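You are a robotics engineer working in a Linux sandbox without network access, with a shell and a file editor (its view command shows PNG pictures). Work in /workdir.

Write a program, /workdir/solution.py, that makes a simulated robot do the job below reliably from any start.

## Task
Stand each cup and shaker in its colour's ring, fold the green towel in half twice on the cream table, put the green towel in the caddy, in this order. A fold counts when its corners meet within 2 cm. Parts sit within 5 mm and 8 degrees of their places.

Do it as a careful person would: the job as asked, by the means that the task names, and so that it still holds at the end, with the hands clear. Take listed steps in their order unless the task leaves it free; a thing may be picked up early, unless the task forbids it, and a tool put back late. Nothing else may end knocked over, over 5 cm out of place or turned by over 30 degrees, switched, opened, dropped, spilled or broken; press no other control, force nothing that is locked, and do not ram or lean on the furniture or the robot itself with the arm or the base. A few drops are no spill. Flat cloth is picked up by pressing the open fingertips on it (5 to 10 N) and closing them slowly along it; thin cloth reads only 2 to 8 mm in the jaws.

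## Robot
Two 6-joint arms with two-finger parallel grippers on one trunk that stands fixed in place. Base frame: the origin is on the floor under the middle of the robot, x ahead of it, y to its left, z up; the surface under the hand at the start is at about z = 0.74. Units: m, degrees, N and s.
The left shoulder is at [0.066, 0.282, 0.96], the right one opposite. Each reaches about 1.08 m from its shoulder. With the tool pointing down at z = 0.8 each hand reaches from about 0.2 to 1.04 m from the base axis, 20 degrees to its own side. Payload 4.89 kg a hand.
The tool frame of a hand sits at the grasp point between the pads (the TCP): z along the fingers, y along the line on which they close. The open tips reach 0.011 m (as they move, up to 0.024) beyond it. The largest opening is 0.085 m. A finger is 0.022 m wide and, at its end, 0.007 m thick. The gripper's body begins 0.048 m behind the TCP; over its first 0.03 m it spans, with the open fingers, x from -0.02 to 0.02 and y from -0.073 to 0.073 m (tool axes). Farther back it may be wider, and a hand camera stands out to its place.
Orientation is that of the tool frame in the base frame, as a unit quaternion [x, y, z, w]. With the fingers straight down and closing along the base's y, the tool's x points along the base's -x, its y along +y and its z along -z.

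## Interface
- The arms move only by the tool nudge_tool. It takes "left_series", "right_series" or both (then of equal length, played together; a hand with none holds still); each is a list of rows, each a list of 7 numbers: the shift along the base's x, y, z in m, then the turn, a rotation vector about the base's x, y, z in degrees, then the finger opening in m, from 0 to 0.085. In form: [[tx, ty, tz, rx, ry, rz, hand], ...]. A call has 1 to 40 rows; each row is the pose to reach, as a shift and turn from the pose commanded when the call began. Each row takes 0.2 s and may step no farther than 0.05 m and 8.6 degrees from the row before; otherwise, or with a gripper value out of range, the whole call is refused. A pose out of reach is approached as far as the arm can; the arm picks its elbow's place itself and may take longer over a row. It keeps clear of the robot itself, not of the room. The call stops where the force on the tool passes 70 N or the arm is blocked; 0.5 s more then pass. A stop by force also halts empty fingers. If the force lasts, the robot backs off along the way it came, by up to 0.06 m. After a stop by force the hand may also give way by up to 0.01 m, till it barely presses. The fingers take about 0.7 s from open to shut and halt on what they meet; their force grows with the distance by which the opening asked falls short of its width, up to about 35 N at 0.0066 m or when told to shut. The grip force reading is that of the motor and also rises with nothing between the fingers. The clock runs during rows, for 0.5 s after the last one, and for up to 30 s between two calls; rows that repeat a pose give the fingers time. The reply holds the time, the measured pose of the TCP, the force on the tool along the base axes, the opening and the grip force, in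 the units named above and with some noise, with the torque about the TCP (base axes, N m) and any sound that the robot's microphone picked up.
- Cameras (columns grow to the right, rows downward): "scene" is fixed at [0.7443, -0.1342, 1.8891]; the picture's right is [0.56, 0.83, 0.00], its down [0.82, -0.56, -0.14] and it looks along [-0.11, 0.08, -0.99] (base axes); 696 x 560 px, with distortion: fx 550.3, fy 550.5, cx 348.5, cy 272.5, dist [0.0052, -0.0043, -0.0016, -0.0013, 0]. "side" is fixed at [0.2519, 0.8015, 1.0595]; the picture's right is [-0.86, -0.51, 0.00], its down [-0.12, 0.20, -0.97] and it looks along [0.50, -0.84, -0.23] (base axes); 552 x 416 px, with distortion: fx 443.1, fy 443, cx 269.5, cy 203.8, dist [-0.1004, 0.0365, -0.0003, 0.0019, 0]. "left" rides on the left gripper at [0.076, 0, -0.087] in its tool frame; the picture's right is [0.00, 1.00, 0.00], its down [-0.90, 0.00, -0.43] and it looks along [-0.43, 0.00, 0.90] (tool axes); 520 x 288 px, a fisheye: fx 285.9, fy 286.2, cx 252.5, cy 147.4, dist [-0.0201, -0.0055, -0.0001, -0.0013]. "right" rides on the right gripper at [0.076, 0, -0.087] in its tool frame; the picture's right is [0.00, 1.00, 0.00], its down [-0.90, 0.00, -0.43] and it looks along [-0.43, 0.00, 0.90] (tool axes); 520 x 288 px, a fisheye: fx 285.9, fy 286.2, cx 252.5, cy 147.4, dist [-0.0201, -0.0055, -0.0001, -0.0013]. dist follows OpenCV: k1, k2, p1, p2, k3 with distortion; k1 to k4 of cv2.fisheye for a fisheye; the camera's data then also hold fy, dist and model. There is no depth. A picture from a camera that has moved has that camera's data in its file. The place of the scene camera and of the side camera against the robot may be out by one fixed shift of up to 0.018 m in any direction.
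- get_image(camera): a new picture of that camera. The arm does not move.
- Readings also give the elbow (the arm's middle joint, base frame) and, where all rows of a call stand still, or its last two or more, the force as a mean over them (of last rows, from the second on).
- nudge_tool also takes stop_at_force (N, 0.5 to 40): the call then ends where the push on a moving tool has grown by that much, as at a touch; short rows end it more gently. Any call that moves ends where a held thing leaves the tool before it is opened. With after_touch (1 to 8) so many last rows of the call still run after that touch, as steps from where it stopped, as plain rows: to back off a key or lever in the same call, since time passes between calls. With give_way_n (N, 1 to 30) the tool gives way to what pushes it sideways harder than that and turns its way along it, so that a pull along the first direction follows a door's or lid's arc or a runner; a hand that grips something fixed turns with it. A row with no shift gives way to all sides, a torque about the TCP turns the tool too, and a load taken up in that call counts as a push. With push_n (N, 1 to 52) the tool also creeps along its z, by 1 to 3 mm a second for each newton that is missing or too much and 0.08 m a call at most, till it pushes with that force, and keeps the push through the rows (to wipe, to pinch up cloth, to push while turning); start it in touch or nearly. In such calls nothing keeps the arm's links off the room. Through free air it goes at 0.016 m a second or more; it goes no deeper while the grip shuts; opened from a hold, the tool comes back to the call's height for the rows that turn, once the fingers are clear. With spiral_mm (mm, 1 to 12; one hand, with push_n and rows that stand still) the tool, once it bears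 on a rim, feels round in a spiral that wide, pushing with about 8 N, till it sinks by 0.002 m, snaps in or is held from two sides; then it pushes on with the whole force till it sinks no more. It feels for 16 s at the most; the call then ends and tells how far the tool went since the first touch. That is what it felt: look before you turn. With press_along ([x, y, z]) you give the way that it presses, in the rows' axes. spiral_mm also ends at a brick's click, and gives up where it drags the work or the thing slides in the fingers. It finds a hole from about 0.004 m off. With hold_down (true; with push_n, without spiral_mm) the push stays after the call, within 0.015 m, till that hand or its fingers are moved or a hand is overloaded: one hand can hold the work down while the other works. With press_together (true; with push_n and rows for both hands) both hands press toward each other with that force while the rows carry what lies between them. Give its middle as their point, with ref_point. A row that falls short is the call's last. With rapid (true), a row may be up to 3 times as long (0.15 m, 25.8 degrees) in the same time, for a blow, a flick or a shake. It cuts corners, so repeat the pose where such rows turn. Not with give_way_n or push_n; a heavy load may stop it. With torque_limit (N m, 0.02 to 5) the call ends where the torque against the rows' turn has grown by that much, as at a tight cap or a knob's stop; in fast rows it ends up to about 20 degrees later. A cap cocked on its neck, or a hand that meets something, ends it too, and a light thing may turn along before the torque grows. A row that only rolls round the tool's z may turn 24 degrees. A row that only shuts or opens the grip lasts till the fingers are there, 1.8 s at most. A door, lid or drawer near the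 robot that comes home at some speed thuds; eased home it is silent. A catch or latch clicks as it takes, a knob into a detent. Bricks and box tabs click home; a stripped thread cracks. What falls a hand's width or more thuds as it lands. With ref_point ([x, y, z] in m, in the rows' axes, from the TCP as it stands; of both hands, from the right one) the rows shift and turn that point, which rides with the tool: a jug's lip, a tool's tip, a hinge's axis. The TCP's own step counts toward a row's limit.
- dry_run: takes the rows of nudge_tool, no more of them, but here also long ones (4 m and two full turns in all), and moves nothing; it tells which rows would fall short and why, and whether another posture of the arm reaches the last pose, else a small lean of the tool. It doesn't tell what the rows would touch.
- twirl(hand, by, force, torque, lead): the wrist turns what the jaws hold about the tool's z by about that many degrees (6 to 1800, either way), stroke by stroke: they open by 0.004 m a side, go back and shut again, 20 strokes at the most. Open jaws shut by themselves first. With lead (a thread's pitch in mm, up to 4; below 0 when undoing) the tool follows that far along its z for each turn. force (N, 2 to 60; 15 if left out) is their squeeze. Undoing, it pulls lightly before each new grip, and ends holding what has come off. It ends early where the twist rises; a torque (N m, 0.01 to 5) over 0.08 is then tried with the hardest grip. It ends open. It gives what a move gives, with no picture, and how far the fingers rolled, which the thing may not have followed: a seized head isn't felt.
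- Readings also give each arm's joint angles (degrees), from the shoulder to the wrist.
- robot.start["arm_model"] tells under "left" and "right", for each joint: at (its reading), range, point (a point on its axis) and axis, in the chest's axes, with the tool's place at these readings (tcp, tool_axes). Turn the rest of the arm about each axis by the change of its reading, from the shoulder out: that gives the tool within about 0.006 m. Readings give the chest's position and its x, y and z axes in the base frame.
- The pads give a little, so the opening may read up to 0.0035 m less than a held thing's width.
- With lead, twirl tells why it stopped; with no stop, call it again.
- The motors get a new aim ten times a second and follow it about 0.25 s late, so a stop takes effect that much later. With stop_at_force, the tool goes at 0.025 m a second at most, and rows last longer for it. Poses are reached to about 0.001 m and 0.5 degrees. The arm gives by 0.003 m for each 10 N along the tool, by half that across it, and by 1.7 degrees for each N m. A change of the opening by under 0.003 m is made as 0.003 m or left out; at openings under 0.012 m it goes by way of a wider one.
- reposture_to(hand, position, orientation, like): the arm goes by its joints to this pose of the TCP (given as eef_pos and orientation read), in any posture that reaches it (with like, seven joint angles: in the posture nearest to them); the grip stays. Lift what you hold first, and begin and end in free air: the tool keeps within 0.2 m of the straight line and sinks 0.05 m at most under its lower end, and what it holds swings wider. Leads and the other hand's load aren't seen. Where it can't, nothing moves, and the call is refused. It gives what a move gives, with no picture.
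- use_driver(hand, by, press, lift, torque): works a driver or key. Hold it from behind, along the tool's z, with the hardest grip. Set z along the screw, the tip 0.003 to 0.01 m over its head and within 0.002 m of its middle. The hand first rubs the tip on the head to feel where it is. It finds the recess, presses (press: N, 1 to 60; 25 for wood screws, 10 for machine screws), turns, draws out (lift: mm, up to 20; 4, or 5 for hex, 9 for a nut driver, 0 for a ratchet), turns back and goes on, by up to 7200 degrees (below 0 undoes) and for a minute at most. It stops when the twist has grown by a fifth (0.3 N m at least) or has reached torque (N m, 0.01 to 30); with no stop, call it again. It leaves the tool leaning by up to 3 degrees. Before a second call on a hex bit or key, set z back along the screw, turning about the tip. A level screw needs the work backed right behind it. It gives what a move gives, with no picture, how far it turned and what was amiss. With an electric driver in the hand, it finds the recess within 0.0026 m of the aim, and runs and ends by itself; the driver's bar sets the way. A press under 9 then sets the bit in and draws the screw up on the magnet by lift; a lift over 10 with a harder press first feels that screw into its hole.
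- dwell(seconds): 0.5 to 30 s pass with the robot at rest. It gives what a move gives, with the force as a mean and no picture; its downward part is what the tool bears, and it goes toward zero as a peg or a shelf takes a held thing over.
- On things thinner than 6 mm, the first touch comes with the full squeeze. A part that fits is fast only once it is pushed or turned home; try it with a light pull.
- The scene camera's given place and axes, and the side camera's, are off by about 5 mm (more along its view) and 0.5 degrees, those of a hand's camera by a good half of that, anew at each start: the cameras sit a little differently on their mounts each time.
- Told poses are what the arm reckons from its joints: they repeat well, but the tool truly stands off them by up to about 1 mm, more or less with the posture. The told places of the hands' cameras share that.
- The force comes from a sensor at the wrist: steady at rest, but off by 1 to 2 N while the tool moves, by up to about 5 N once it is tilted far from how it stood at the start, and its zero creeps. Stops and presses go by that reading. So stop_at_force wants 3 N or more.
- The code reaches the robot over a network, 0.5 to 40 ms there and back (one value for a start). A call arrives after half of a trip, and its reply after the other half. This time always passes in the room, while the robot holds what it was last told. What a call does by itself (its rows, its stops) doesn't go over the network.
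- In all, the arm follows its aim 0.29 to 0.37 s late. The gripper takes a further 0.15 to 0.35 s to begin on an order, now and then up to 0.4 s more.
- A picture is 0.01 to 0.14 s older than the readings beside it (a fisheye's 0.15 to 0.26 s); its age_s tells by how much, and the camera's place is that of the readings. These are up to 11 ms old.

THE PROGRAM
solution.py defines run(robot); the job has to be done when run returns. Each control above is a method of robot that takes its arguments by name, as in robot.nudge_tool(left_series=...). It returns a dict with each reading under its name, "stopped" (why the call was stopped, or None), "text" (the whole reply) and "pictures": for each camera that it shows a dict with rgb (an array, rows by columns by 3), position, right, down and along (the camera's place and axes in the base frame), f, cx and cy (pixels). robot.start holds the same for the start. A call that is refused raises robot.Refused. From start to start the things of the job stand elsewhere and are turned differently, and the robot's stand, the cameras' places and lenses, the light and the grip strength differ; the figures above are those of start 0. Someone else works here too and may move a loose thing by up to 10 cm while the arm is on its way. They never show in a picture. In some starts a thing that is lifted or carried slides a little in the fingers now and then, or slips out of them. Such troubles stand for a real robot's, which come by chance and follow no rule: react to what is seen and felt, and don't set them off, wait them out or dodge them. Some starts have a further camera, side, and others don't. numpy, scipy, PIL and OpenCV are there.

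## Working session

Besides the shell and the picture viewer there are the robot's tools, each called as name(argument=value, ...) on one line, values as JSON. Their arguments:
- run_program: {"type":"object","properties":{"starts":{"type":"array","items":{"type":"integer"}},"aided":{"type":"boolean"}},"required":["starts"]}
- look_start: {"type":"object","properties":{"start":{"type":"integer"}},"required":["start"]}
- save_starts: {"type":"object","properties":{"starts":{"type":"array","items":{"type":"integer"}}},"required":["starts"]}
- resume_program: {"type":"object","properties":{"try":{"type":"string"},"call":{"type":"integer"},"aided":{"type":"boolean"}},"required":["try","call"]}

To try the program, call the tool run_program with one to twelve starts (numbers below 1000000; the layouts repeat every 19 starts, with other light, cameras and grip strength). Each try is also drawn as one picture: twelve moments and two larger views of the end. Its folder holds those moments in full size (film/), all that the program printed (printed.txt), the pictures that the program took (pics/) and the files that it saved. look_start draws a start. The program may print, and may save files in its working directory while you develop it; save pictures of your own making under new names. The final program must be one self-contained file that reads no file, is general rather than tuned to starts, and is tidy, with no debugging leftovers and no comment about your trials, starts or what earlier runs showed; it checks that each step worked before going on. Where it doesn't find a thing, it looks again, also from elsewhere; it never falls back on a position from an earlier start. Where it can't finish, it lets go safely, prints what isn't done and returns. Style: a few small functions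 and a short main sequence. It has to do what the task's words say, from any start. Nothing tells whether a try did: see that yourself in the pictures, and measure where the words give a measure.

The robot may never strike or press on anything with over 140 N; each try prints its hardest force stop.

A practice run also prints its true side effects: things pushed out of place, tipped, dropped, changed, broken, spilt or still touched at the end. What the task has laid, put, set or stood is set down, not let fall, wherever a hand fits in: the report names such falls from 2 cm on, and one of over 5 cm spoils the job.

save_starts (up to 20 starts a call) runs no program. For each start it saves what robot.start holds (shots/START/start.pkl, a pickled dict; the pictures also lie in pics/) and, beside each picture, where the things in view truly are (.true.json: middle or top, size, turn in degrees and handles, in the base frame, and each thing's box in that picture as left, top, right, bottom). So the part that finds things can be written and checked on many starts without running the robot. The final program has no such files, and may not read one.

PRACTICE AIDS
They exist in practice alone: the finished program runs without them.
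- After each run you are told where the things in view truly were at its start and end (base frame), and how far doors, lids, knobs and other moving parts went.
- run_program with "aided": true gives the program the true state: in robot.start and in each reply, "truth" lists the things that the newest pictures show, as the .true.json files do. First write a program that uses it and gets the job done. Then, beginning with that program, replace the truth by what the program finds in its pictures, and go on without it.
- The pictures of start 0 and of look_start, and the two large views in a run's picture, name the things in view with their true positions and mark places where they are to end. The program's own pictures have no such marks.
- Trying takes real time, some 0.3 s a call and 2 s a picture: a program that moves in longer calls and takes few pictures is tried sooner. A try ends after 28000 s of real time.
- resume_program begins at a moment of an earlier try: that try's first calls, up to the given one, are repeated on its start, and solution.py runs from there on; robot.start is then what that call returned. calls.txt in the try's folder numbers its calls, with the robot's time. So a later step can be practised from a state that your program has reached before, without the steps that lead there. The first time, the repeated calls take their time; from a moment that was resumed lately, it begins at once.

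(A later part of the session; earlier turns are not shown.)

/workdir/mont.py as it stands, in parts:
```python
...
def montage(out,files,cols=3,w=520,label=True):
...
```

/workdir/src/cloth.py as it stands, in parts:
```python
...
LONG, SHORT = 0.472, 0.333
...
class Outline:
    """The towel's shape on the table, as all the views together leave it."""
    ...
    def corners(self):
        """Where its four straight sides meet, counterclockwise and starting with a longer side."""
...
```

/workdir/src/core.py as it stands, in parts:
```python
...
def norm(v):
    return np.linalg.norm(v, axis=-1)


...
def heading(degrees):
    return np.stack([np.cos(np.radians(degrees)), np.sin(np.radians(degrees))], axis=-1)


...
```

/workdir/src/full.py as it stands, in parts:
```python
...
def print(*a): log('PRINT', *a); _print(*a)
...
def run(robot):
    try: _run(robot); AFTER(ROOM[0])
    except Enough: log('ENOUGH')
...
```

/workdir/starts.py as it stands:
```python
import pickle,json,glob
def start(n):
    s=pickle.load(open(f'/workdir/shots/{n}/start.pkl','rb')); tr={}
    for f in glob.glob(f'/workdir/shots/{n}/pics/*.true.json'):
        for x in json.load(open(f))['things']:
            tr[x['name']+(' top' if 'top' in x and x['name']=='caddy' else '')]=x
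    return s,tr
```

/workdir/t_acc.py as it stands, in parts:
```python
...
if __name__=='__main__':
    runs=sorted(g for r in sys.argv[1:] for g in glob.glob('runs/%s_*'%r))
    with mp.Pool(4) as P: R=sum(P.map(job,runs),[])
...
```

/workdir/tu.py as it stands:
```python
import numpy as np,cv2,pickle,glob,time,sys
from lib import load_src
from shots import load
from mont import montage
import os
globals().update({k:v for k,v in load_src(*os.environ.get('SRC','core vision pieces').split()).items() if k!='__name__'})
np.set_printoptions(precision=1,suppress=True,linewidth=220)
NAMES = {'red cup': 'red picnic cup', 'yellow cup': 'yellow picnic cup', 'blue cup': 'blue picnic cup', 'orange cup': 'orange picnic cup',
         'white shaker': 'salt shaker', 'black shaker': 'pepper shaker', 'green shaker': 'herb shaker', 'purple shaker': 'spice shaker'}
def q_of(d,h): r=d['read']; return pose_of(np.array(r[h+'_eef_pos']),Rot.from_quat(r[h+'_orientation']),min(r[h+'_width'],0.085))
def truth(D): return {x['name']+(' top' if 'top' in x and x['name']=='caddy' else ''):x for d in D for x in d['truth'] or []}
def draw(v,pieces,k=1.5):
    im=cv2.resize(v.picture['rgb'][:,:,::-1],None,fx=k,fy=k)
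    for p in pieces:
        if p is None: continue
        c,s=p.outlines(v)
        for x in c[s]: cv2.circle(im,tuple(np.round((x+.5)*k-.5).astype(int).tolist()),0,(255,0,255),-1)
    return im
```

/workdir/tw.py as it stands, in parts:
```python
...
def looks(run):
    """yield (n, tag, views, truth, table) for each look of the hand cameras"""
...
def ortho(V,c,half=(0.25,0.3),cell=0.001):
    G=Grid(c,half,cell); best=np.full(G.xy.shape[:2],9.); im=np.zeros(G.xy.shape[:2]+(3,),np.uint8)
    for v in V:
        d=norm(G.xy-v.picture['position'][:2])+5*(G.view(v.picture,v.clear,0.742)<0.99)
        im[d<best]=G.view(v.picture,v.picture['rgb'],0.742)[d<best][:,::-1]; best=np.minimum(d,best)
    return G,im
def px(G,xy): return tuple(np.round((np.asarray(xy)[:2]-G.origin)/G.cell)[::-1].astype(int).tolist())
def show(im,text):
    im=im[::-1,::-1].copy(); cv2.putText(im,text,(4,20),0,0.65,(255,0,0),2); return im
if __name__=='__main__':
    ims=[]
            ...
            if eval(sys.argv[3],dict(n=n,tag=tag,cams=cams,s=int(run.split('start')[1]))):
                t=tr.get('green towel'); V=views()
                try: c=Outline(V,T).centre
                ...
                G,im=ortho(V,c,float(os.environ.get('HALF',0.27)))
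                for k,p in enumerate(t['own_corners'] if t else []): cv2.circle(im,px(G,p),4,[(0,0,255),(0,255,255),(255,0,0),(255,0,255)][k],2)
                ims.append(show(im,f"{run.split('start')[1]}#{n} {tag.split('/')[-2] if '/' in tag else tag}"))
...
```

View /workdir/v/o.png

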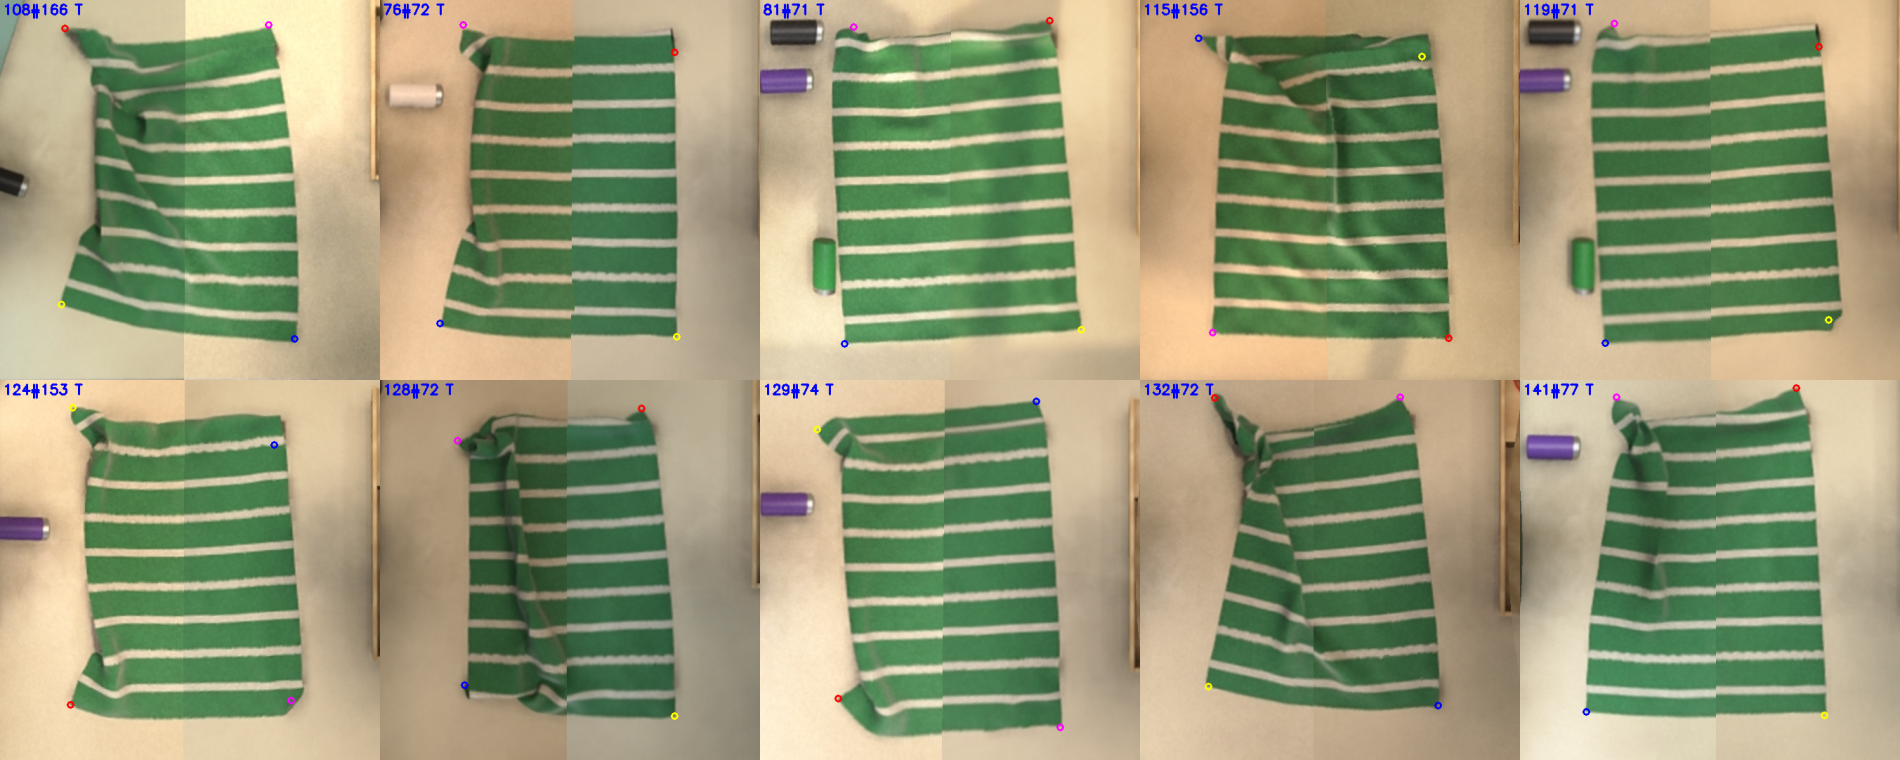

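```bash
cd /workdir && cat > t_f2.py <<'E'
from tw import *
import multiprocessing as mp, itertools
def mm(x): return np.round(1e3*np.asarray(x)).astype(int).tolist()
def job(run):
    out=[]
    for n,tag,cams,views,tr,T in looks(run):
        if not(tag.endswith('/fold') and cams==['left','right']) or 'green towel' not in tr: continue
        c=np.array(tr['green towel']['own_corners']); worst=max(norm(a-b) for a,b in itertools.combinations(c,2))
        if worst>0.06: continue
        V=views()
        try: o=Outline(V,T)
        except Mishap: continue
        C=o.corners(); C=np.roll(C,-np.argmax(C@heading(135)),axis=0)   # open, near right, closed, far left
        g=cKDTree(o.points).query(C)[0]; e=norm(np.roll(C,-1,axis=0)-C)-(0.236,0.1665,0.236,0.1665)
        G,im=ortho(V,C.mean(0),(0.12,0.15),0.0007)
        for k,p in enumerate(c): cv2.circle(im,px(G,p),3,[(0,0,255),(0,255,255),(255,0,0),(255,0,255)][k],1)
        out.append((worst,'%s#%-3d true %2d xy %2d | gaps %2d %2d %2d %2d | near %3d right %3d far %3d left %3d | area %.2f z %s'%(run[5:].replace('_start',' '),n,1e3*worst,1e3*max(norm(a[:2]-b[:2]) for a,b in itertools.combinations(c,2)),*mm(g),*mm(e),o.area/LONG/SHORT*4,mm(c[:,2]-0.741)),show(im,'%s %d'%(run[5:].replace('_start',' '),1e3*worst))))
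    return out
if __name__=='__main__':
    runs=sorted(g for r in sys.argv[1:] for g in glob.glob('runs/%s_*'%r))
    with mp.Pool(2) as P: R=sorted(sum(P.map(job,runs),[]),key=lambda r:r[0])
    print('\n'.join(r[1] for r in R)); montage('v/o.png',[r[2] for r in R][-20:],5,380)
E
python3 t_f2.py 027 028 029 031
```

```text
029 90#241 true 10 xy  9 | gaps  9  3  3  3 | near  -8 right   2 far  -8 left   6 | area 0.99 z [2, 0, 5, 4]
029 101#191 true 10 xy  9 | gaps  5  4  4  6 | near  -4 right   5 far  -6 left   5 | area 1.00 z [2, 0, 8, 5]
031 147#197 true 10 xy 10 | gaps  6  6  9  6 | near   1 right   8 far   4 left   8 | area 1.04 z [6, 4, 2, 0]
029 76#135 true 12 xy 12 | gaps  5  1  3  4 | near   1 right  -1 far  -2 left   9 | area 1.02 z [6, 3, 2, 0]
029 111#202 true 12 xy 12 | gaps  5  3  5  6 | near  -6 right   1 far  -6 left   9 | area 1.00 z [4, 10, 0, 2]
029 81#149 true 13 xy 12 | gaps  8  6  4  5 | near  -5 right   5 far -12 left   3 | area 0.98 z [4, 8, 0, 3]
028 62#413 true 14 xy 14 | gaps  7  6  4  6 | near   2 right   3 far   2 left   9 | area 1.04 z [8, 2, 1, 0]
029 91#137 true 14 xy 13 | gaps  7  8  4  5 | near  -2 right   5 far  -8 left   5 | area 1.01 z [2, 0, 8, 4]
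031 148#185 true 14 xy 13 | gaps 10  4  8  5 | near   0 right   2 far  -7 left   7 | area 1.00 z [1, 0, 7, 3]
029 104#187 true 14 xy 12 | gaps  4  6  7  4 | near   0 right   7 far   0 left   7 | area 1.03 z [13, 3, 1, 0]
029 93#166 true 15 xy 15 | gaps  6  4  6  4 | near   5 right   4 far   1 left   9 | area 1.04 z [7, 3, 1, 0]
028 59#334 true 16 xy 16 | gaps  7  6 11  6 | near  -2 right   6 far  -2 left   6 | area 1.01 z [7, 2, 1, 0]
028 67#428 true 16 xy 16 | gaps  5  6 15  6 | near   7 right   6 far -11 left   6 | area 1.01 z [10, 3, 0, 0]
028 57#404 true 17 xy 17 | gaps 10 18 11  6 | near   5 right  10 far   1 left   9 | area 1.03 z [1, 5, 1, 0]
031 140#178 true 17 xy 17 | gaps  5  4  5  7 | near  -2 right   6 far  -2 left  11 | area 1.03 z [6, 2, 1, 0]
028 61#688 true 19 xy 19 | gaps  7  9 18  2 | near  -8 right  11 far   5 left   4 | area 1.01 z [0, 0, 4, 3]
028 59#631 true 20 xy 19 | gaps 11 10 12  4 | near   4 right   5 far   4 left  14 | area 1.07 z [6, 8, 0, 1]
028 64#373 true 20 xy 20 | gaps  3  8  3  6 | near  -5 right   7 far   2 left   5 | area 1.02 z [7, 4, 2, 0]
028 70#604 true 25 xy 24 | gaps  7 12 15  5 | near   5 right   6 far   1 left   2 | area 1.02 z [0, 0, 9, 7]
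031 150#147 true 25 xy 25 | gaps 17  8  4  4 | near   9 right   7 far  -6 left   9 | area 1.04 z [4, 4, 3, 1]
031 142#191 true 25 xy 25 | gaps 14  6  9  6 | near  -1 right  10 far  -7 left  12 | area 1.03 z [0, 0, 8, 3]
031 141#151 true 26 xy 26 | gaps 12  1  4  4 | near   8 right   3 far   0 left  11 | area 1.05 z [5, 0, 0, 0]
031 146#160 true 29 xy 29 | gaps 15  8 15  8 | near   0 right   6 far -10 left  14 | area 1.02 z [1, 0, 5, 1]
028 69#583 true 31 xy 28 | gaps  5 11  3  7 | near  -4 right   3 far  -4 left  16 | area 1.03 z [1, 1, 1, 16]
031 143#225 true 34 xy 33 | gaps 21  4 13  1 | near  12 right   3 far  -3 left  23 | area 1.08 z [0, 0, 8, 1]
028 62#672 true 40 xy 37 | gaps 12 19  8  4 | near  21 right   4 far  -4 left   6 | area 1.04 z [15, 13, 0, 14]
031 144#148 true 42 xy 42 | gaps 17  2  4  4 | near   0 right   4 far   3 left  24 | area 1.08 z [11, 1, 1, 0]
031 151#200 true 56 xy 55 | gaps 30  3 21  7 | near  -4 right   8 far   4 left  40 | area 1.09 z [5, 0, 0, 6]
```

View /workdir/v/o.png

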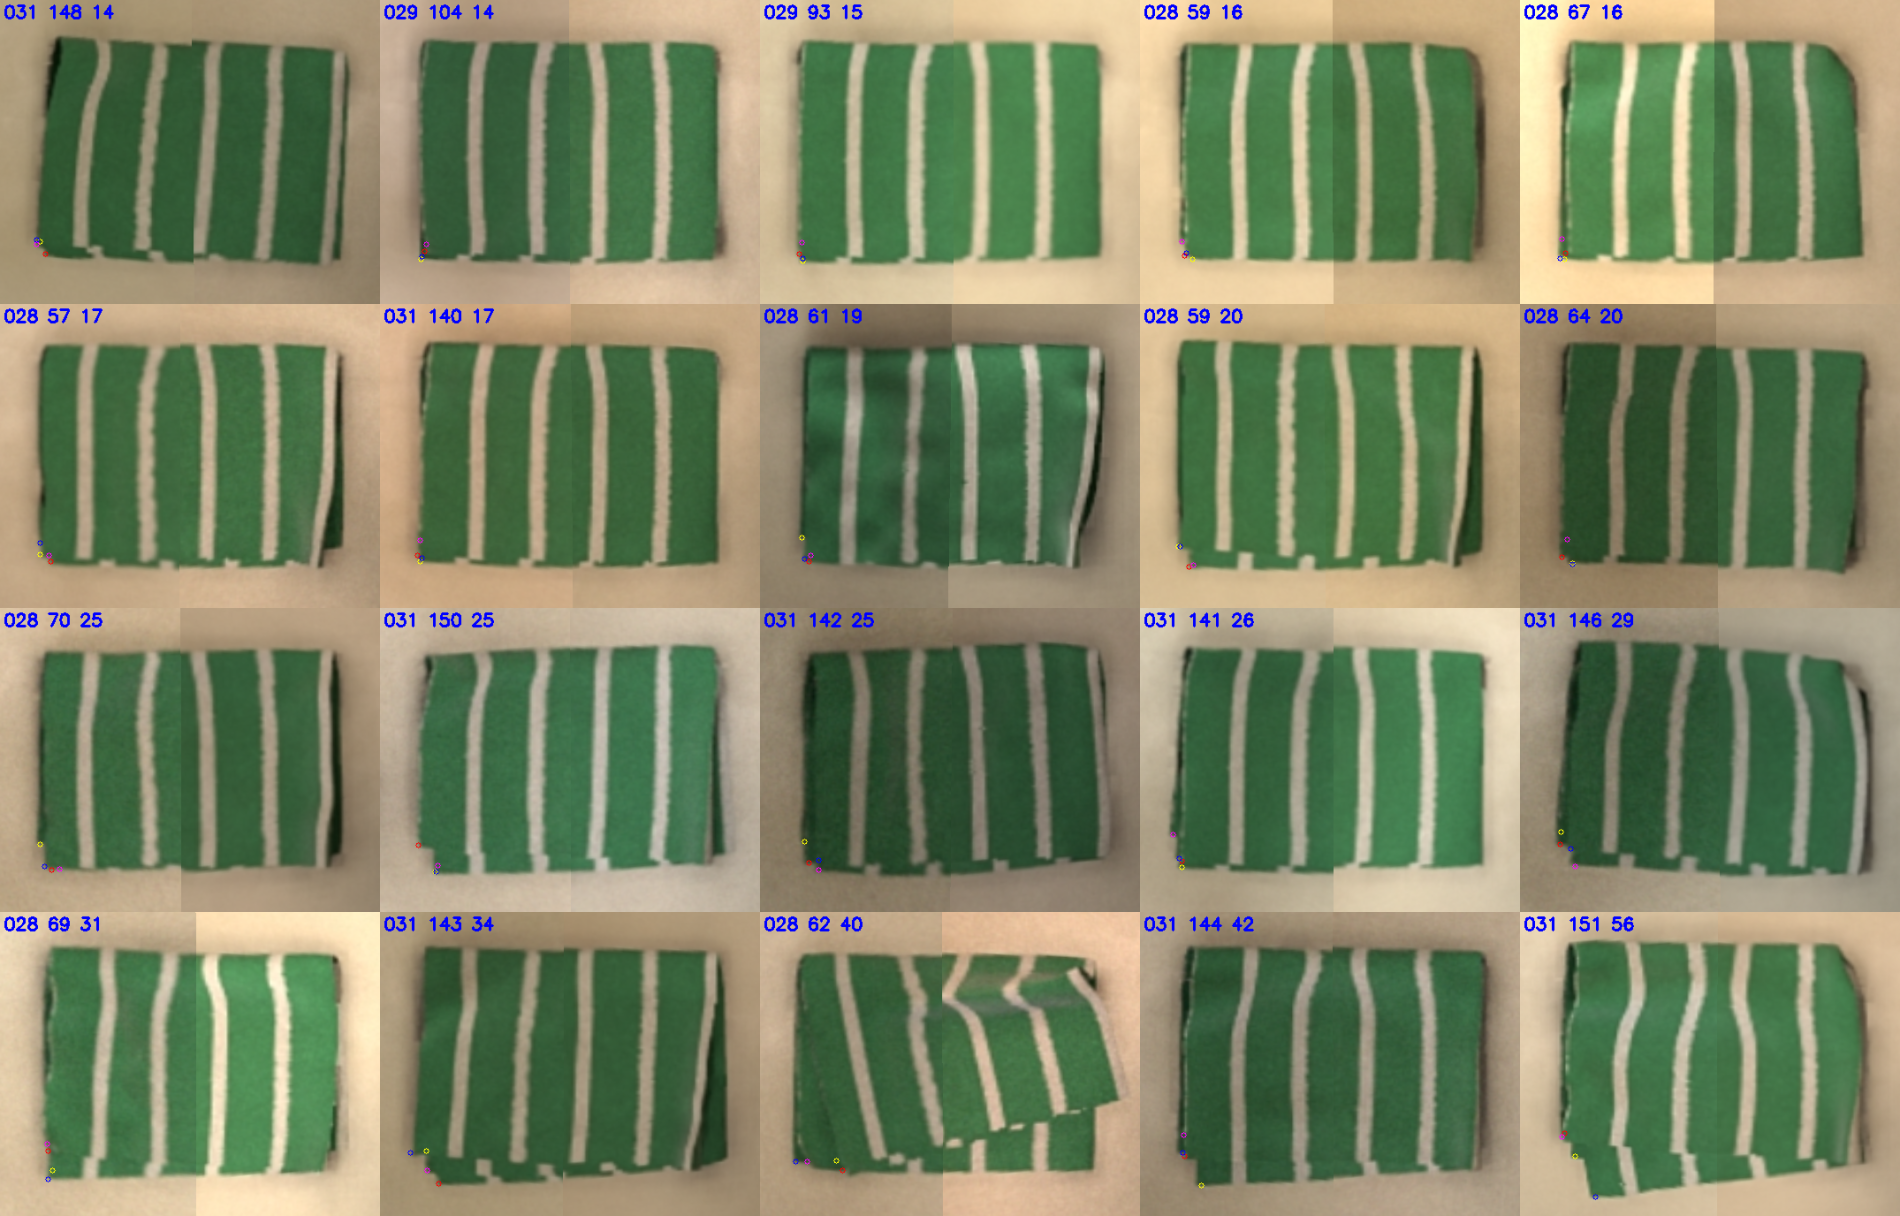

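```bash
cd /workdir; ls; ls src; wc -l src/*.py; cat build.sh
```

```text
build.sh
calib011.pkl
claim
cr.py
crop.py
f2.py
f2b.py
f2c.py
head.py
hook0.py
hook9.py
hookn.py
hookp.py
hookq.py
hookr.py
hooks.py
hooks2.py
hooks3.py
hooks4.py
hooks5.py
hookt.py
last.sh
lib.py
mont.py
pc.py
pics
pp.py
r16.py
runs
shots
shots.py
sm.sh
solution.py
src
start0
starts.py
sumlog.py
t_acc.py
t_cad.py
t_cell.py
t_close.py
t_close2.py
t_col.py
t_crop.py
t_crop2.py
t_dbg.py
t_dims.py
t_dims2.py
t_edge.py
t_end.py
t_f2.py
t_fake.py
t_find.py
t_find2.py
t_find3.py
t_fing.py
t_flat.py
t_hand.py
t_hand2.py
t_hollow.py
t_hue.py
t_m.py
t_mid.py
t_o.py
t_pin.py
t_plan.py
t_prof.py
t_reach.py
t_rel.py
t_ring.py
t_s9.py
t_seat.py
t_skew.py
t_spine.py
t_start.py
t_stripe.py
t_table.py
t_tail.py
t_time.py
t_trail.py
t_v9.py
t_width.py
t_x.py
truth.txt
tu.py
tw.py
v
zc.py
caddy.py
cloth.py
cloth_old.py
cloth_v3.py
cloth_v4.py
cloth_v5.py
cloth_v6.py
core.py
dev.py
exp1.py
exp10.py
exp11.py
exp12.py
exp13.py
exp14.py
exp15.py
exp16.py
exp17.py
exp2.py
exp3.py
exp4.py
exp5.py
exp6.py
exp7.py
exp8.py
exp9.py
full.py
handle.py
handle_v1.py
main.py
move.py
only.py
p1.py
p2.py
p3.py
p4.py
p5.py
pieces.py
pieces_v1.py
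plan.py
px.py
res.py
room.py
room_v1.py
towel.py
towel_old.py
towel_v2.py
towel_v3.py
towel_v4.py
towel_v5.py
towel_v6.py
towel_v7.py
tr.py
vision.py
    67 src/caddy.py
    90 src/cloth.py
   113 src/cloth_old.py
    75 src/cloth_v3.py
    93 src/cloth_v4.py
    92 src/cloth_v5.py
    84 src/cloth_v6.py
   246 src/core.py
    59 src/dev.py
    46 src/exp1.py
    46 src/exp10.py
    69 src/exp11.py
    86 src/exp12.py
    45 src/exp13.py
    54 src/exp14.py
    11 src/exp15.py
    47 src/exp16.py
    47 src/exp17.py
    60 src/exp2.py
   100 src/exp3.py
    44 src/exp4.py
    41 src/exp5.py
    41 src/exp6.py
    60 src/exp7.py
    40 src/exp8.py
    64 src/exp9.py
    55 src/full.py
   228 src/handle.py
   217 src/handle_v1.py
    17 src/main.py
    43 src/move.py
    11 src/only.py
    18 src/p1.py
    15 src/p2.py
    20 src/p3.py
    17 src/p4.py
     6 src/p5.py
   228 src/pieces.py
   199 src/pieces_v1.py
    31 src/plan.py
    19 src/px.py
    23 src/res.py
   141 src/room.py
   141 src/room_v1.py
   452 src/towel.py
   283 src/towel_old.py
   372 src/towel_v2.py
   416 src/towel_v3.py
   348 src/towel_v4.py
   410 src/towel_v5.py
   405 src/towel_v6.py
   452 src/towel_v7.py
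     8 src/tr.py
   240 src/vision.py
  6635 total
#!/bin/bash
cd /workdir; F=""; for f in "$@"; do F="$F src/$f.py"; done; cat $F > solution.py; python3 -c "import ast;ast.parse(open('solution.py').read())" && date
```

```bash
cd /workdir; cat src/towel.py; cat src/main.py
```

```text
# ---------------------------------------------------------------- holding the towel

PRESS = 7.0
TIP_INSET = 0.042
FLAP = 0.05
CLEAN_TIP = 0.6


@dataclass(frozen=True, eq=False)
class Pinch:
    """Where the fingers meet on the cloth, and the bearing from there into it, across which they close."""
    xy: np.ndarray
    inward: float
    opening: float = 0.052
    yaw: float = 0.0
    splay: float = 45.0

    def suited(self, hand, aim):
        """The pinch with the wrist set so that it has room to bring the cloth round to that bearing."""
        best = facing(hand, self.xy) - wrap(aim - self.inward) / 2
        return replace(self, yaw=self.inward + 180 * np.round((best - self.inward) / 180))

    def pose(self, height):
        return pose(self.xy, TABLE_Z + tip_reach(self.opening) + height, self.yaw, self.opening)

    def slack(self, spot):
        """The shift toward that spot which makes up for the cloth that the pinch draws from there."""
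        toward = unit(spot - self.xy)
        return abs(toward @ across(heading(self.inward))) * self.opening / 2 * toward

    def possible(self, room, hand):
        floor = 0.012 if room.in_caddy(self.xy) else 0.006
        return risk(hand, self.pose(floor)[None], room.table, room.clouds())[0] < 3


def corner_pinch(outline, tip):
    return Pinch(tip + TIP_INSET * outline.inward(tip), bearing(outline.inward(tip)))


def edge_pinch(spot, inward, opening=0.048, inset=0.014, splay=0.0):
    """The pinch that raises a pleat square to the edge at that spot."""
    return Pinch(spot + inset * unit(inward), bearing(inward), opening, bearing(inward), splay)


def peel_pinch(outline):
    """The pinch that takes only the top layer of the folded towel, at its open corner."""
    tip = outline.extreme(135)
    inward = turned(outline.inward(tip), 45)
    return edge_pinch(tip - 0.035 * across(inward), inward, 0.046, 0.004)


def holding(room):
    return [h for h in HANDS if room.at[h][6] == 0 and room.width(h) > 0.0005]


def poise(room, pinches):
    if not all(p.possible(room, h) for h, p in pinches.items()):
        raise Mishap("the towel lies where it cannot be pinched")
    room.move({h: [opened(over(room.at[h]), p.opening), p.pose(0.14)] for h, p in pinches.items()})
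    if any(norm(room.at[h][:3] - p.pose(0.14)[:3]) > 0.01 for h, p in pinches.items()):
        raise Mishap("the arms were stopped on their way")
    room.pinches.update(pinches)


def press(room, pinches, height, force=PRESS):
    """Lowers the open fingertips from that height until each hand presses on the cloth with about that force."""
    room.move({h: [p.pose(height)] for h, p in pinches.items()}, hold=2)
    free = {h: room.force(h)[2] for h in pinches}
    room.move({h: [p.pose(0.0)] for h, p in pinches.items()}, step=0.005, stop_at_force=5)
    for _ in range(12):
        excess = {h: room.force(h)[2] - free[h] - force for h in pinches}
        if max(map(abs, excess.values())) < 1.8:
            return
        room.move({h: [raised(room.at[h], 0.0004 * e)] for h, e in excess.items()})


def nip(room, pinches, height=0.025):
    """Presses the open fingertips on the towel, closes them slowly along it as their reach grows, and lifts a little."""
    press(room, pinches, height)
    ends = np.append(np.linspace(max(p.opening for p in pinches.values()), 0.013, 5)[1:], 0)
    widths = {h: np.append(p.opening, ends) for h, p in pinches.items()}
    rises = {h: tip_reach((w[1:] + w[:-1]) / 2) - tip_reach(w[0]) for h, w in widths.items()}
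    middle = np.mean([p.xy for p in pinches.values()], axis=0)
    room.move({h: [opened(raised(shifted(room.at[h], p.slack(middle)), z), w) for z, w in zip(rises[h], ends)]
               for h, p in pinches.items()})
    room.move({h: [raised(room.at[h], 0.015)] for h in pinches}, step=0.02)


def pinch(room, pinches):
    """Gets hold of the towel with each of {hand: Pinch}."""
    poise(room, pinches)
    for _ in range(3):
        nip(room, pinches)
        pinches = {h: replace(p, xy=p.xy + 0.006 * heading(p.inward), opening=min(p.opening + 0.01, FULL_OPEN))
                   for h, p in pinches.items() if h not in holding(room)}
        if not pinches:
            return
    raise Mishap("the towel was not caught")


def hold_pose(room, hand, xy, z, inward, lean=(0.0, 0.0)):
    """The pose in which the cloth leaves that hand at the bearing inward."""
    middle, grip = facing(hand, xy), room.pinches[hand]
    return pose(xy, z, middle + np.clip(wrap(grip.yaw + inward - grip.inward - middle), -158, 158), 0, lean)


def abreast(way):
    """The bearing from the right hand to the left when they stand in a line across that way."""
    return (way + 90) % 180


def inward_of(hand, way, splay):
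    """The bearing of the cloth from a hand of a pair that goes that way: toward the other hand, and back by splay."""
    to_other = abreast(way) + 180 * (hand == "left")
    return to_other + splay * np.sign(wrap(way + 180 - to_other))


def pair(room, centre, z, span, way, lean=0.0):
    """Both hands side by side about that centre, set to go that way and leaning into it."""
    return {h: hold_pose(room, h, centre + SIDE[h] * span / 2 * heading(abreast(way)), z,
                         inward_of(h, way, room.pinches[h].splay), lean * heading(way)) for h in HANDS}


def span_of(room):
    return norm(room.at["left"][:2] - room.at["right"][:2])


def carry(room, *stages, **options):
    """Moves through the stages, each {hand: pose}, and checks that the towel stays in the fingers."""
    held = holding(room)
    paths = {h: [eased(h, stage[h], room.table) for stage in stages] for h in stages[0]}
    for _ in range(4):
        stop = room.move(paths, **options)
        if holding(room) != held:
            raise Mishap("the towel slipped")
        if "left the tool" not in (stop or ""):
            return stop
        left = min(sum(norm(q[:3] - path[-1][:3]) < norm(room.at[h][:3] - path[-1][:3]) for q in path) for h, path in paths.items())
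        paths = {h: path[-max(left, 1):] for h, path in paths.items()}
    return stop


def lift(room, z):
    if any(room.at[h][2] < z - 0.01 for h in holding(room)):
        carry(room, {h: raised(room.at[h], max(z - room.at[h][2], 0)) for h in holding(room)})


def trailing(hang, height=0.011, run_up=0.1):
    """Points (how far back, z) that draw cloth which hangs that far over the table, without slack, till the fingertips are at that height."""
    down = np.linspace(0.0, hang - height, 8)
    down = np.append(-0.03, down) if run_up else down
    ahead = hang * (1 - np.minimum(1 - down / hang, 1) ** 1.7) + run_up * np.sqrt(ramp(down, -0.03, down[-1]))
    return list(zip(ahead[-1] - ahead, TABLE_Z + tip_reach(0) + hang - down))


def release(room, hands, z=0.775, opening=0.02):
    """Sets down what these hands hold of the towel and draws them back along the fingers."""
    if any(room.at[h][2] > z + 0.003 for h in hands):
        room.move({h: [raised(room.at[h], min(z - room.at[h][2], 0))] for h in hands}, step=0.02, stop_at_force=8)
    room.grip(hands, opening)
    backs = {h: shifted(room.at[h], rotation(room.at[h]).apply([0, 0, -0.05])) for h in hands}
    room.move({h: [q, eased(h, pose(q, max(q[2], TRAVEL_Z), q[5], opening), room.table)] for h, q in backs.items()})


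def lay(room, stages):
    """Hangs the towel between the hands at the first stage, lets it come to rest and draws it through the others."""
    turn_abreast(room, stages[0])
    room.robot.dwell(seconds=0.5)
    carry(room, *stages[1:], step=0.03)


def stretch(room, centre, z, span, way):
    """Lifts the towel between the hands and parts them till it is taut, by that span at most; returns how far."""
    turn_abreast(room, pair(room, centre, z, min(span_of(room), 0.8 * span), way))
    carry(room, pair(room, centre, z, span, way), step=0.003, stop_at_force=3)
    return span_of(room)


def turn_abreast(room, goal):
    """Lifts both hands and brings them to their goals while their line turns and changes its length evenly."""
    lift(room, min(goal["left"][2] - 0.12, TRAVEL_Z))
    ends = [np.array([poses["right"], poses["left"]]) for poses in (room.at, goal)]
    lines = [(90 + wrap(bearing(q[1] - q[0]) - 90), norm(q[1, :2] - q[0, :2])) for q in ends]
    stages = []
    for t in (0.25, 0.5, 0.75, 1.0):
        q, (way, length) = ((1 - t) * np.array(a) + t * np.array(b) for a, b in (ends, lines))
        q[:, :2] = q[:, :2].mean(axis=0) + np.outer((-0.5, 0.5), length * heading(way))
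        stages.append(dict(right=q[0], left=q[1]))
    carry(room, *stages)


# ---------------------------------------------------------------- spreading the towel

def lane(room):
    """The y of the middle of the free strip between the caddy and the board."""
    x, y = room.grid.xy[:, 0, 0], room.grid.xy[0, :, 1]
    free = room.clearance()[abs(x - room.table[0] - 0.065) < 0.12].min(axis=0)
    return y[np.argmax(np.minimum(free, 0.21) - 0.2 * abs(y - room.caddy.centre[1] - 0.42))]


def look_at_towel(room, xy, hands=HANDS):
    xy = np.clip(xy, (0.33, room.table[1] - 0.2), room.table + (0.2, 0.35))
    room.move({h: [over(room.at[h]), eased(h, pose(xy + (0, SIDE[h] * 0.17), 1.06, -90 * SIDE[h]), room.table)] for h in hands})
    return outline_in(room, room.look(*hands))


def outline_in(room, views, z=TABLE_Z + 0.002):
    room.note_flat_things(views)
    shakers = [piece.cloud() for piece in room.others() if piece.colour == "green"]
    return Outline([view.without(shakers) for view in views], room.table, z)


def find_towel(room):
    """Looks at the towel from near by: where the overview shows it, or else all over the table."""
    with suppress(Unseen):
        return look_at_towel(room, outline_in(room, room.overview()).centre)
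    for spot in [room.table + (x, y) for x in (-0.22, 0.15) for y in (0.05, -0.2, 0.35)]:
        with suppress(Unseen):
            return look_at_towel(room, look_at_towel(room, spot).centre)
    raise Failed("the towel was not found")


def pinch_a_tip(room, outline):
    """Pinches the likeliest corner that a hand can get at, or else any part of the towel."""
    inner = outline.points[np.argsort(norm(outline.points - outline.centre))[::200]]
    grips = [corner_pinch(outline, tip) for tip in outline.tips()] + [Pinch(xy, 0.0) for xy in inner]
    for grip in [peel_pinch(outline)] * room.folded + grips:
        for hand in sorted(HANDS, key=lambda h: norm(shoulder(h)[:2] - grip.xy)):
            grip = grip.suited(hand, grip.inward)
            if grip.possible(room, hand):
                room.park(OTHER[hand])
                return pinch(room, {hand: grip})
    raise Failed("the towel is out of reach")


def trail(room, hand, end, path):
    """Hangs the towel from this hand and trails it out to that side; returns its outline and its far tip."""
    side, other = SIDE[hand], OTHER[hand]
    x, y = max(room.table[0] - 0.22, 0.42), np.clip(lane(room), -0.08, 0.0)
    stages = [{hand: hold_pose(room, hand, (x, y + side * (end - back)), z, -90 * side)} for back, z in path]
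    room.go(other, over(room.at[other]), eased(other, pose((x, y - side * 0.45), 1.0, 90 * side), room.table))
    lift(room, 1.15)
    carry(room, {hand: hold_pose(room, hand, (x, y), 1.33, -90 * side)}, stages[0])
    carry(room, *stages[1:], step=0.035)
    outline = look_at_towel(room, (x, y - side * 0.03), [other])
    return outline, outline.rim[np.argmax(norm(outline.rim - room.at[hand][:2] - (0, 0.12 * side)))]


def take_tail(room, hand):
    """Trails the towel from this hand and pinches its far tip with the other; a short tail is trailed lower."""
    tail = 0.0
    with suppress(Unseen):
        for _ in range(3):
            outline, tip = trail(room, hand, 0.42, trailing(DIAGONAL - TIP_INSET - 0.016, 0.2))
            tail = norm(tip - room.at[hand][:2])
            if tail < 0.27 or outline.squareness(tip) > CLEAN_TIP:
                break
    if tail < 0.27:
        outline, tip = trail(room, hand, 0.2, trailing(0.34, 0.04))
    pinch(room, {OTHER[hand]: corner_pinch(outline, tip).suited(OTHER[hand], 90 * SIDE[hand])})


def take_diagonal(room):
    """From one hand's hold on the towel, gets hold of two opposite corners."""
    hand, span = holding(room)[0], DIAGONAL - 2 * TIP_INSET - 0.02
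    for _ in range(4):
        take_tail(room, hand)
        room.pinches = {h: replace(p, splay=0.0) for h, p in room.pinches.items()}
        centre = np.array([max(room.table[0] - 0.22, 0.45), lane(room)])
        if stretch(room, centre, 0.97, span, 180) > span - 0.015:
            return
        carry(room, pair(room, centre, 0.85, span_of(room) - 0.03, 180))
        release(room, [hand], 0.85)
        hand = OTHER[hand]
    raise Mishap("the towel is tangled")


def ear_near(outline, spot):
    return max(outline.tips(), key=lambda tip: outline.squareness(tip) - 4 * norm(tip - spot))


def take_short_edge(room):
    """Lays the towel doubled along the held diagonal, and moves one hand to the corner that then lies on top; returns that hand."""
    end, span = np.array([max(room.table[0] - 0.28, 0.43), max(lane(room), -0.1)]), span_of(room)
    for _ in range(3):
        lay(room, [pair(room, end + (back, 0), z, span, 180) for back, z in trailing(0.27, 0.035)])
        outline = outline_in(room, room.look("scene"))
        keeper = "left" if outline.stripe_bearing(end + (0.08, 0)) < 0 else "right"
        spot = end + (0.26, 0.1 * SIDE[keeper])
        ear = ear_near(outline, spot)
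        if outline.squareness(ear) - 4 * norm(ear - spot) > CLEAN_TIP - 0.25:
            break
    other = OTHER[keeper]
    release(room, [other], 0.8)
    outline = look_at_towel(room, ear, [other])
    ear = ear_near(outline, ear)
    along = turned(outline.inward(ear), 45 * SIDE[other])
    room.pinches[keeper] = replace(room.pinches[keeper], splay=45.0)
    pinch(room, {other: edge_pinch(ear + FLAP * turned(along, -90 * SIDE[other]), along).suited(other, -90 * SIDE[other])})
    return other


def lay_flat(room, span):
    """Lays the towel out, away from the robot, from the held ends of a short edge; returns its outline."""
    centre = np.array([max(room.table[0] - 0.115, 0.62), lane(room)])
    hang = LONG - FLAP - 0.015
    lay(room, [pair(room, centre + (hang - LONG / 2 - back, 0), z, span, 0) for back, z in trailing(hang)])
    release(room, HANDS)
    return look_at_towel(room, centre)


def edge_ends(outline, way, length):
    """The ends of the edge that faces that way, which should be about that long, and the direction from right to left."""
    if outline.edge_length(way) < 0.6 * length:
        raise Mishap("the towel lies in a heap")
    tips = outline.edge(way)
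    return tips, unit(tips["left"] - tips["right"])


def unroll(room, outline, way):
    """Lays the towel out crosswise from the long edge that faces that way, so that the other long edge falls open."""
    tips, along = edge_ends(outline, way, LONG)
    pinch(room, {h: edge_pinch(tips[h] - 0.035 * SIDE[h] * along, -across(along), splay=90.0).suited(h, 0) for h in HANDS})
    end, span = np.array([0.42, lane(room)]), span_of(room)
    lay(room, [pair(room, end + (back, 0), z, span, 180) for back, z in trailing(SHORT - 0.029, run_up=0.06)])
    release(room, HANDS)
    return look_at_towel(room, end + (SHORT / 2, 0))


def turn_over(room, outline, way):
    """Lays the spread towel out again, from the short edge that faces that way."""
    tips, along = edge_ends(outline, way, SHORT)
    pinch(room, {h: edge_pinch(tips[h] - FLAP * across(along), -SIDE[h] * along).suited(h, -90 * SIDE[h]) for h in HANDS})
    return lay_flat(room, span_of(room))


def spread(room):
    """Lays the towel out from any state, by way of a diagonal; returns its outline."""
    pinch_a_tip(room, find_towel(room))
    room.folded = False
    take_diagonal(room)
    at_edge = take_short_edge(room)
    outline = lay_flat(room, stretch(room, np.array([0.42, lane(room)]), 1.25, SHORT - 0.03, 0) - 0.012)
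    if outline.edge_length(180) < SHORT - 0.04:
        outline = turn_over(room, unroll(room, outline, 90 * SIDE[at_edge]), 90)
    return outline


def lay_out(room):
    """Spreads the towel and turns it over until it lies flat, but for the flap where it was held; returns its outline."""
    outline = spread(room)
    for allowed in (0.0105, 0.012, 0.017, 0.022):
        outline = turn_over(room, outline, 180)
        gaps, errors = outline.flaws(LONG, SHORT)
        if gaps.max() < allowed and abs(errors + (FLAP + 0.004, 0, FLAP + 0.004, 0)).max() < 0.014:
            return outline
    raise Mishap("the towel does not come to lie flat")


# ---------------------------------------------------------------- folding the towel and putting it away

SIZES = ((LONG, SHORT), (SHORT, LONG / 2), (LONG / 2, SHORT / 2))
FOLD_WAYS = (315, 0)
FOLD_LEANS = (40, 60)
FOLD_OPENINGS = (0.048, 0.051)
FOLD_INSETS = (0.014, 0.013)


def halving_line(outline, folds):
    """Where the line that halves the towel meets its left and its right edge."""
    sides = outline.long_sides()
    if folds:
        return {h: side.mean(axis=0) for h, side in sides.items()}
    ends = np.array([near + LONG / 2 * unit(far - near) for near, far in sides.values()])
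    middle = ends.mean(axis=0)
    stripes = heading(np.mean([outline.stripe_bearing(middle + 0.55 * (end - middle)) % 180 for end in ends]))
    return {h: middle + dot(end - middle, stripes) * stripes for h, end in zip(sides, ends)}


def fold(room, outline, folds):
    """Lifts the towel, folded that often so far, by the ends of its halving line, and trails both halves onto the table."""
    spots = halving_line(outline, folds)
    pinch(room, {h: edge_pinch(spots[h], spots[OTHER[h]] - spots[h], FOLD_OPENINGS[folds], FOLD_INSETS[folds]) for h in HANDS})
    room.folded = True
    way, half, span = FOLD_WAYS[folds], SIZES[folds][0] / 2, span_of(room)
    centre = np.array([max(room.table[0] - 0.12, 0.56) - 0.08 * folds, lane(room)])
    hang = half - 0.015
    lay(room, [pair(room, centre + (hang - half / 2 - back) * heading(way), z, span, way, FOLD_LEANS[folds])
               for back, z in trailing(hang)])
    release(room, HANDS)
    return look_at_towel(room, centre)


def check_fold(outline, folds, leeway):
    """The layers lie on each other if their common outline is the rectangle that so many folds make."""
    gaps, errors = outline.flaws(*SIZES[folds])
    if max(gaps.max() - 0.02, errors.max() - 0.013, -errors.min() - 0.016) > leeway:
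        raise Mishap("the towel's corners do not meet")


def stow(room, outline):
    """Draws the folded towel by its closed corner over the caddy's wall into the compartment."""
    corners, half, inset = outline.corners(), np.array(SIZES[2][::-1]) * (0.5, -0.5), 0.02
    way = room.caddy.yaw + bearing(half)
    lead = np.argmax(corners @ heading(-45))
    inward = unit(unit(corners[(lead + 1) % 4] - corners[lead]) + unit(corners[lead - 1] - corners[lead]))
    aim = bearing(inward) + wrap(way - bearing(corners[lead] - corners[lead - 2]))
    room.park("left")
    pinch(room, {"right": Pinch(corners[lead] + inset * inward, bearing(inward), 0.06).suited("right", aim)})
    end = room.caddy.world(COMPARTMENT + half) + (0.006 - inset) * heading(way)
    carry(room, *({"right": hold_pose(room, "right", end - back * heading(way), z, aim)}
                  for back, z in ((0.37, 0.84), (0.12, 0.84), (0, 0.785))), step=0.02)
    release(room, ["right"], 0.785)


def check_stowed(room):
    views = look_around(room, room.caddy.world(COMPARTMENT), 0.28, [0])
    outline = outline_in(room, views or room.overview(), CADDY_FLOOR + 0.006)
    outside = abs(turned(outline.rim - room.caddy.centre, -room.caddy.yaw) - COMPARTMENT) - COMPARTMENT_HALF
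    gaps, errors = outline.flaws(*SIZES[2])
    if outside.max() > 0.018 or gaps.max() > 0.028 or errors.max() > 0.028 or outline.area < 0.85 * np.prod(SIZES[2]):
        raise Mishap("the towel does not lie folded in the caddy")


def let_go_of_towel(room):
    """Sets down whatever the hands hold of the towel, in the middle of the table."""
    held = holding(room)
    if held:
        by = np.array([max(room.table[0] - 0.15, 0.5), lane(room)]) - np.mean([room.at[h][:2] for h in held], axis=0)
        room.move({h: [over(room.at[h]), shifted(over(room.at[h]), by)] for h in held})
        release(room, held, 0.8)


def put_towel_away(room):
    """Lays the towel out, folds it twice and stows it; begins again when a step fails."""
    for attempt in range(6):
        try:
            outline = lay_out(room)
            for folds in (0, 1):
                outline = fold(room, outline, folds)
                check_fold(outline, folds + 1, 0.001 * attempt)
            locate_caddy(room)
            stow(room, outline)
            check_stowed(room)
            room.stowed = True
            return
        except Mishap as mishap:
            print("Trying again:", mishap)
            let_go_of_towel(room)
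    raise Failed("the towel could not be folded and stowed")


# ---------------------------------------------------------------- the job

def run(robot):
    room = Room(robot)
    try:
        stand_pieces(room)
        put_towel_away(room)
        check_rings(room)
    except (Failed, Mishap) as trouble:
        print("Stopped:", trouble)
    let_go_of_towel(room)
    room.park(*HANDS)
    undone = [f"the {piece.name} is not in its ring" for piece in PIECES if piece.name not in room.placed]
    undone += [] if room.stowed else ["the towel is not folded and in the caddy"]
    print("Not done: " + "; ".join(undone) if undone else "Done.")
```

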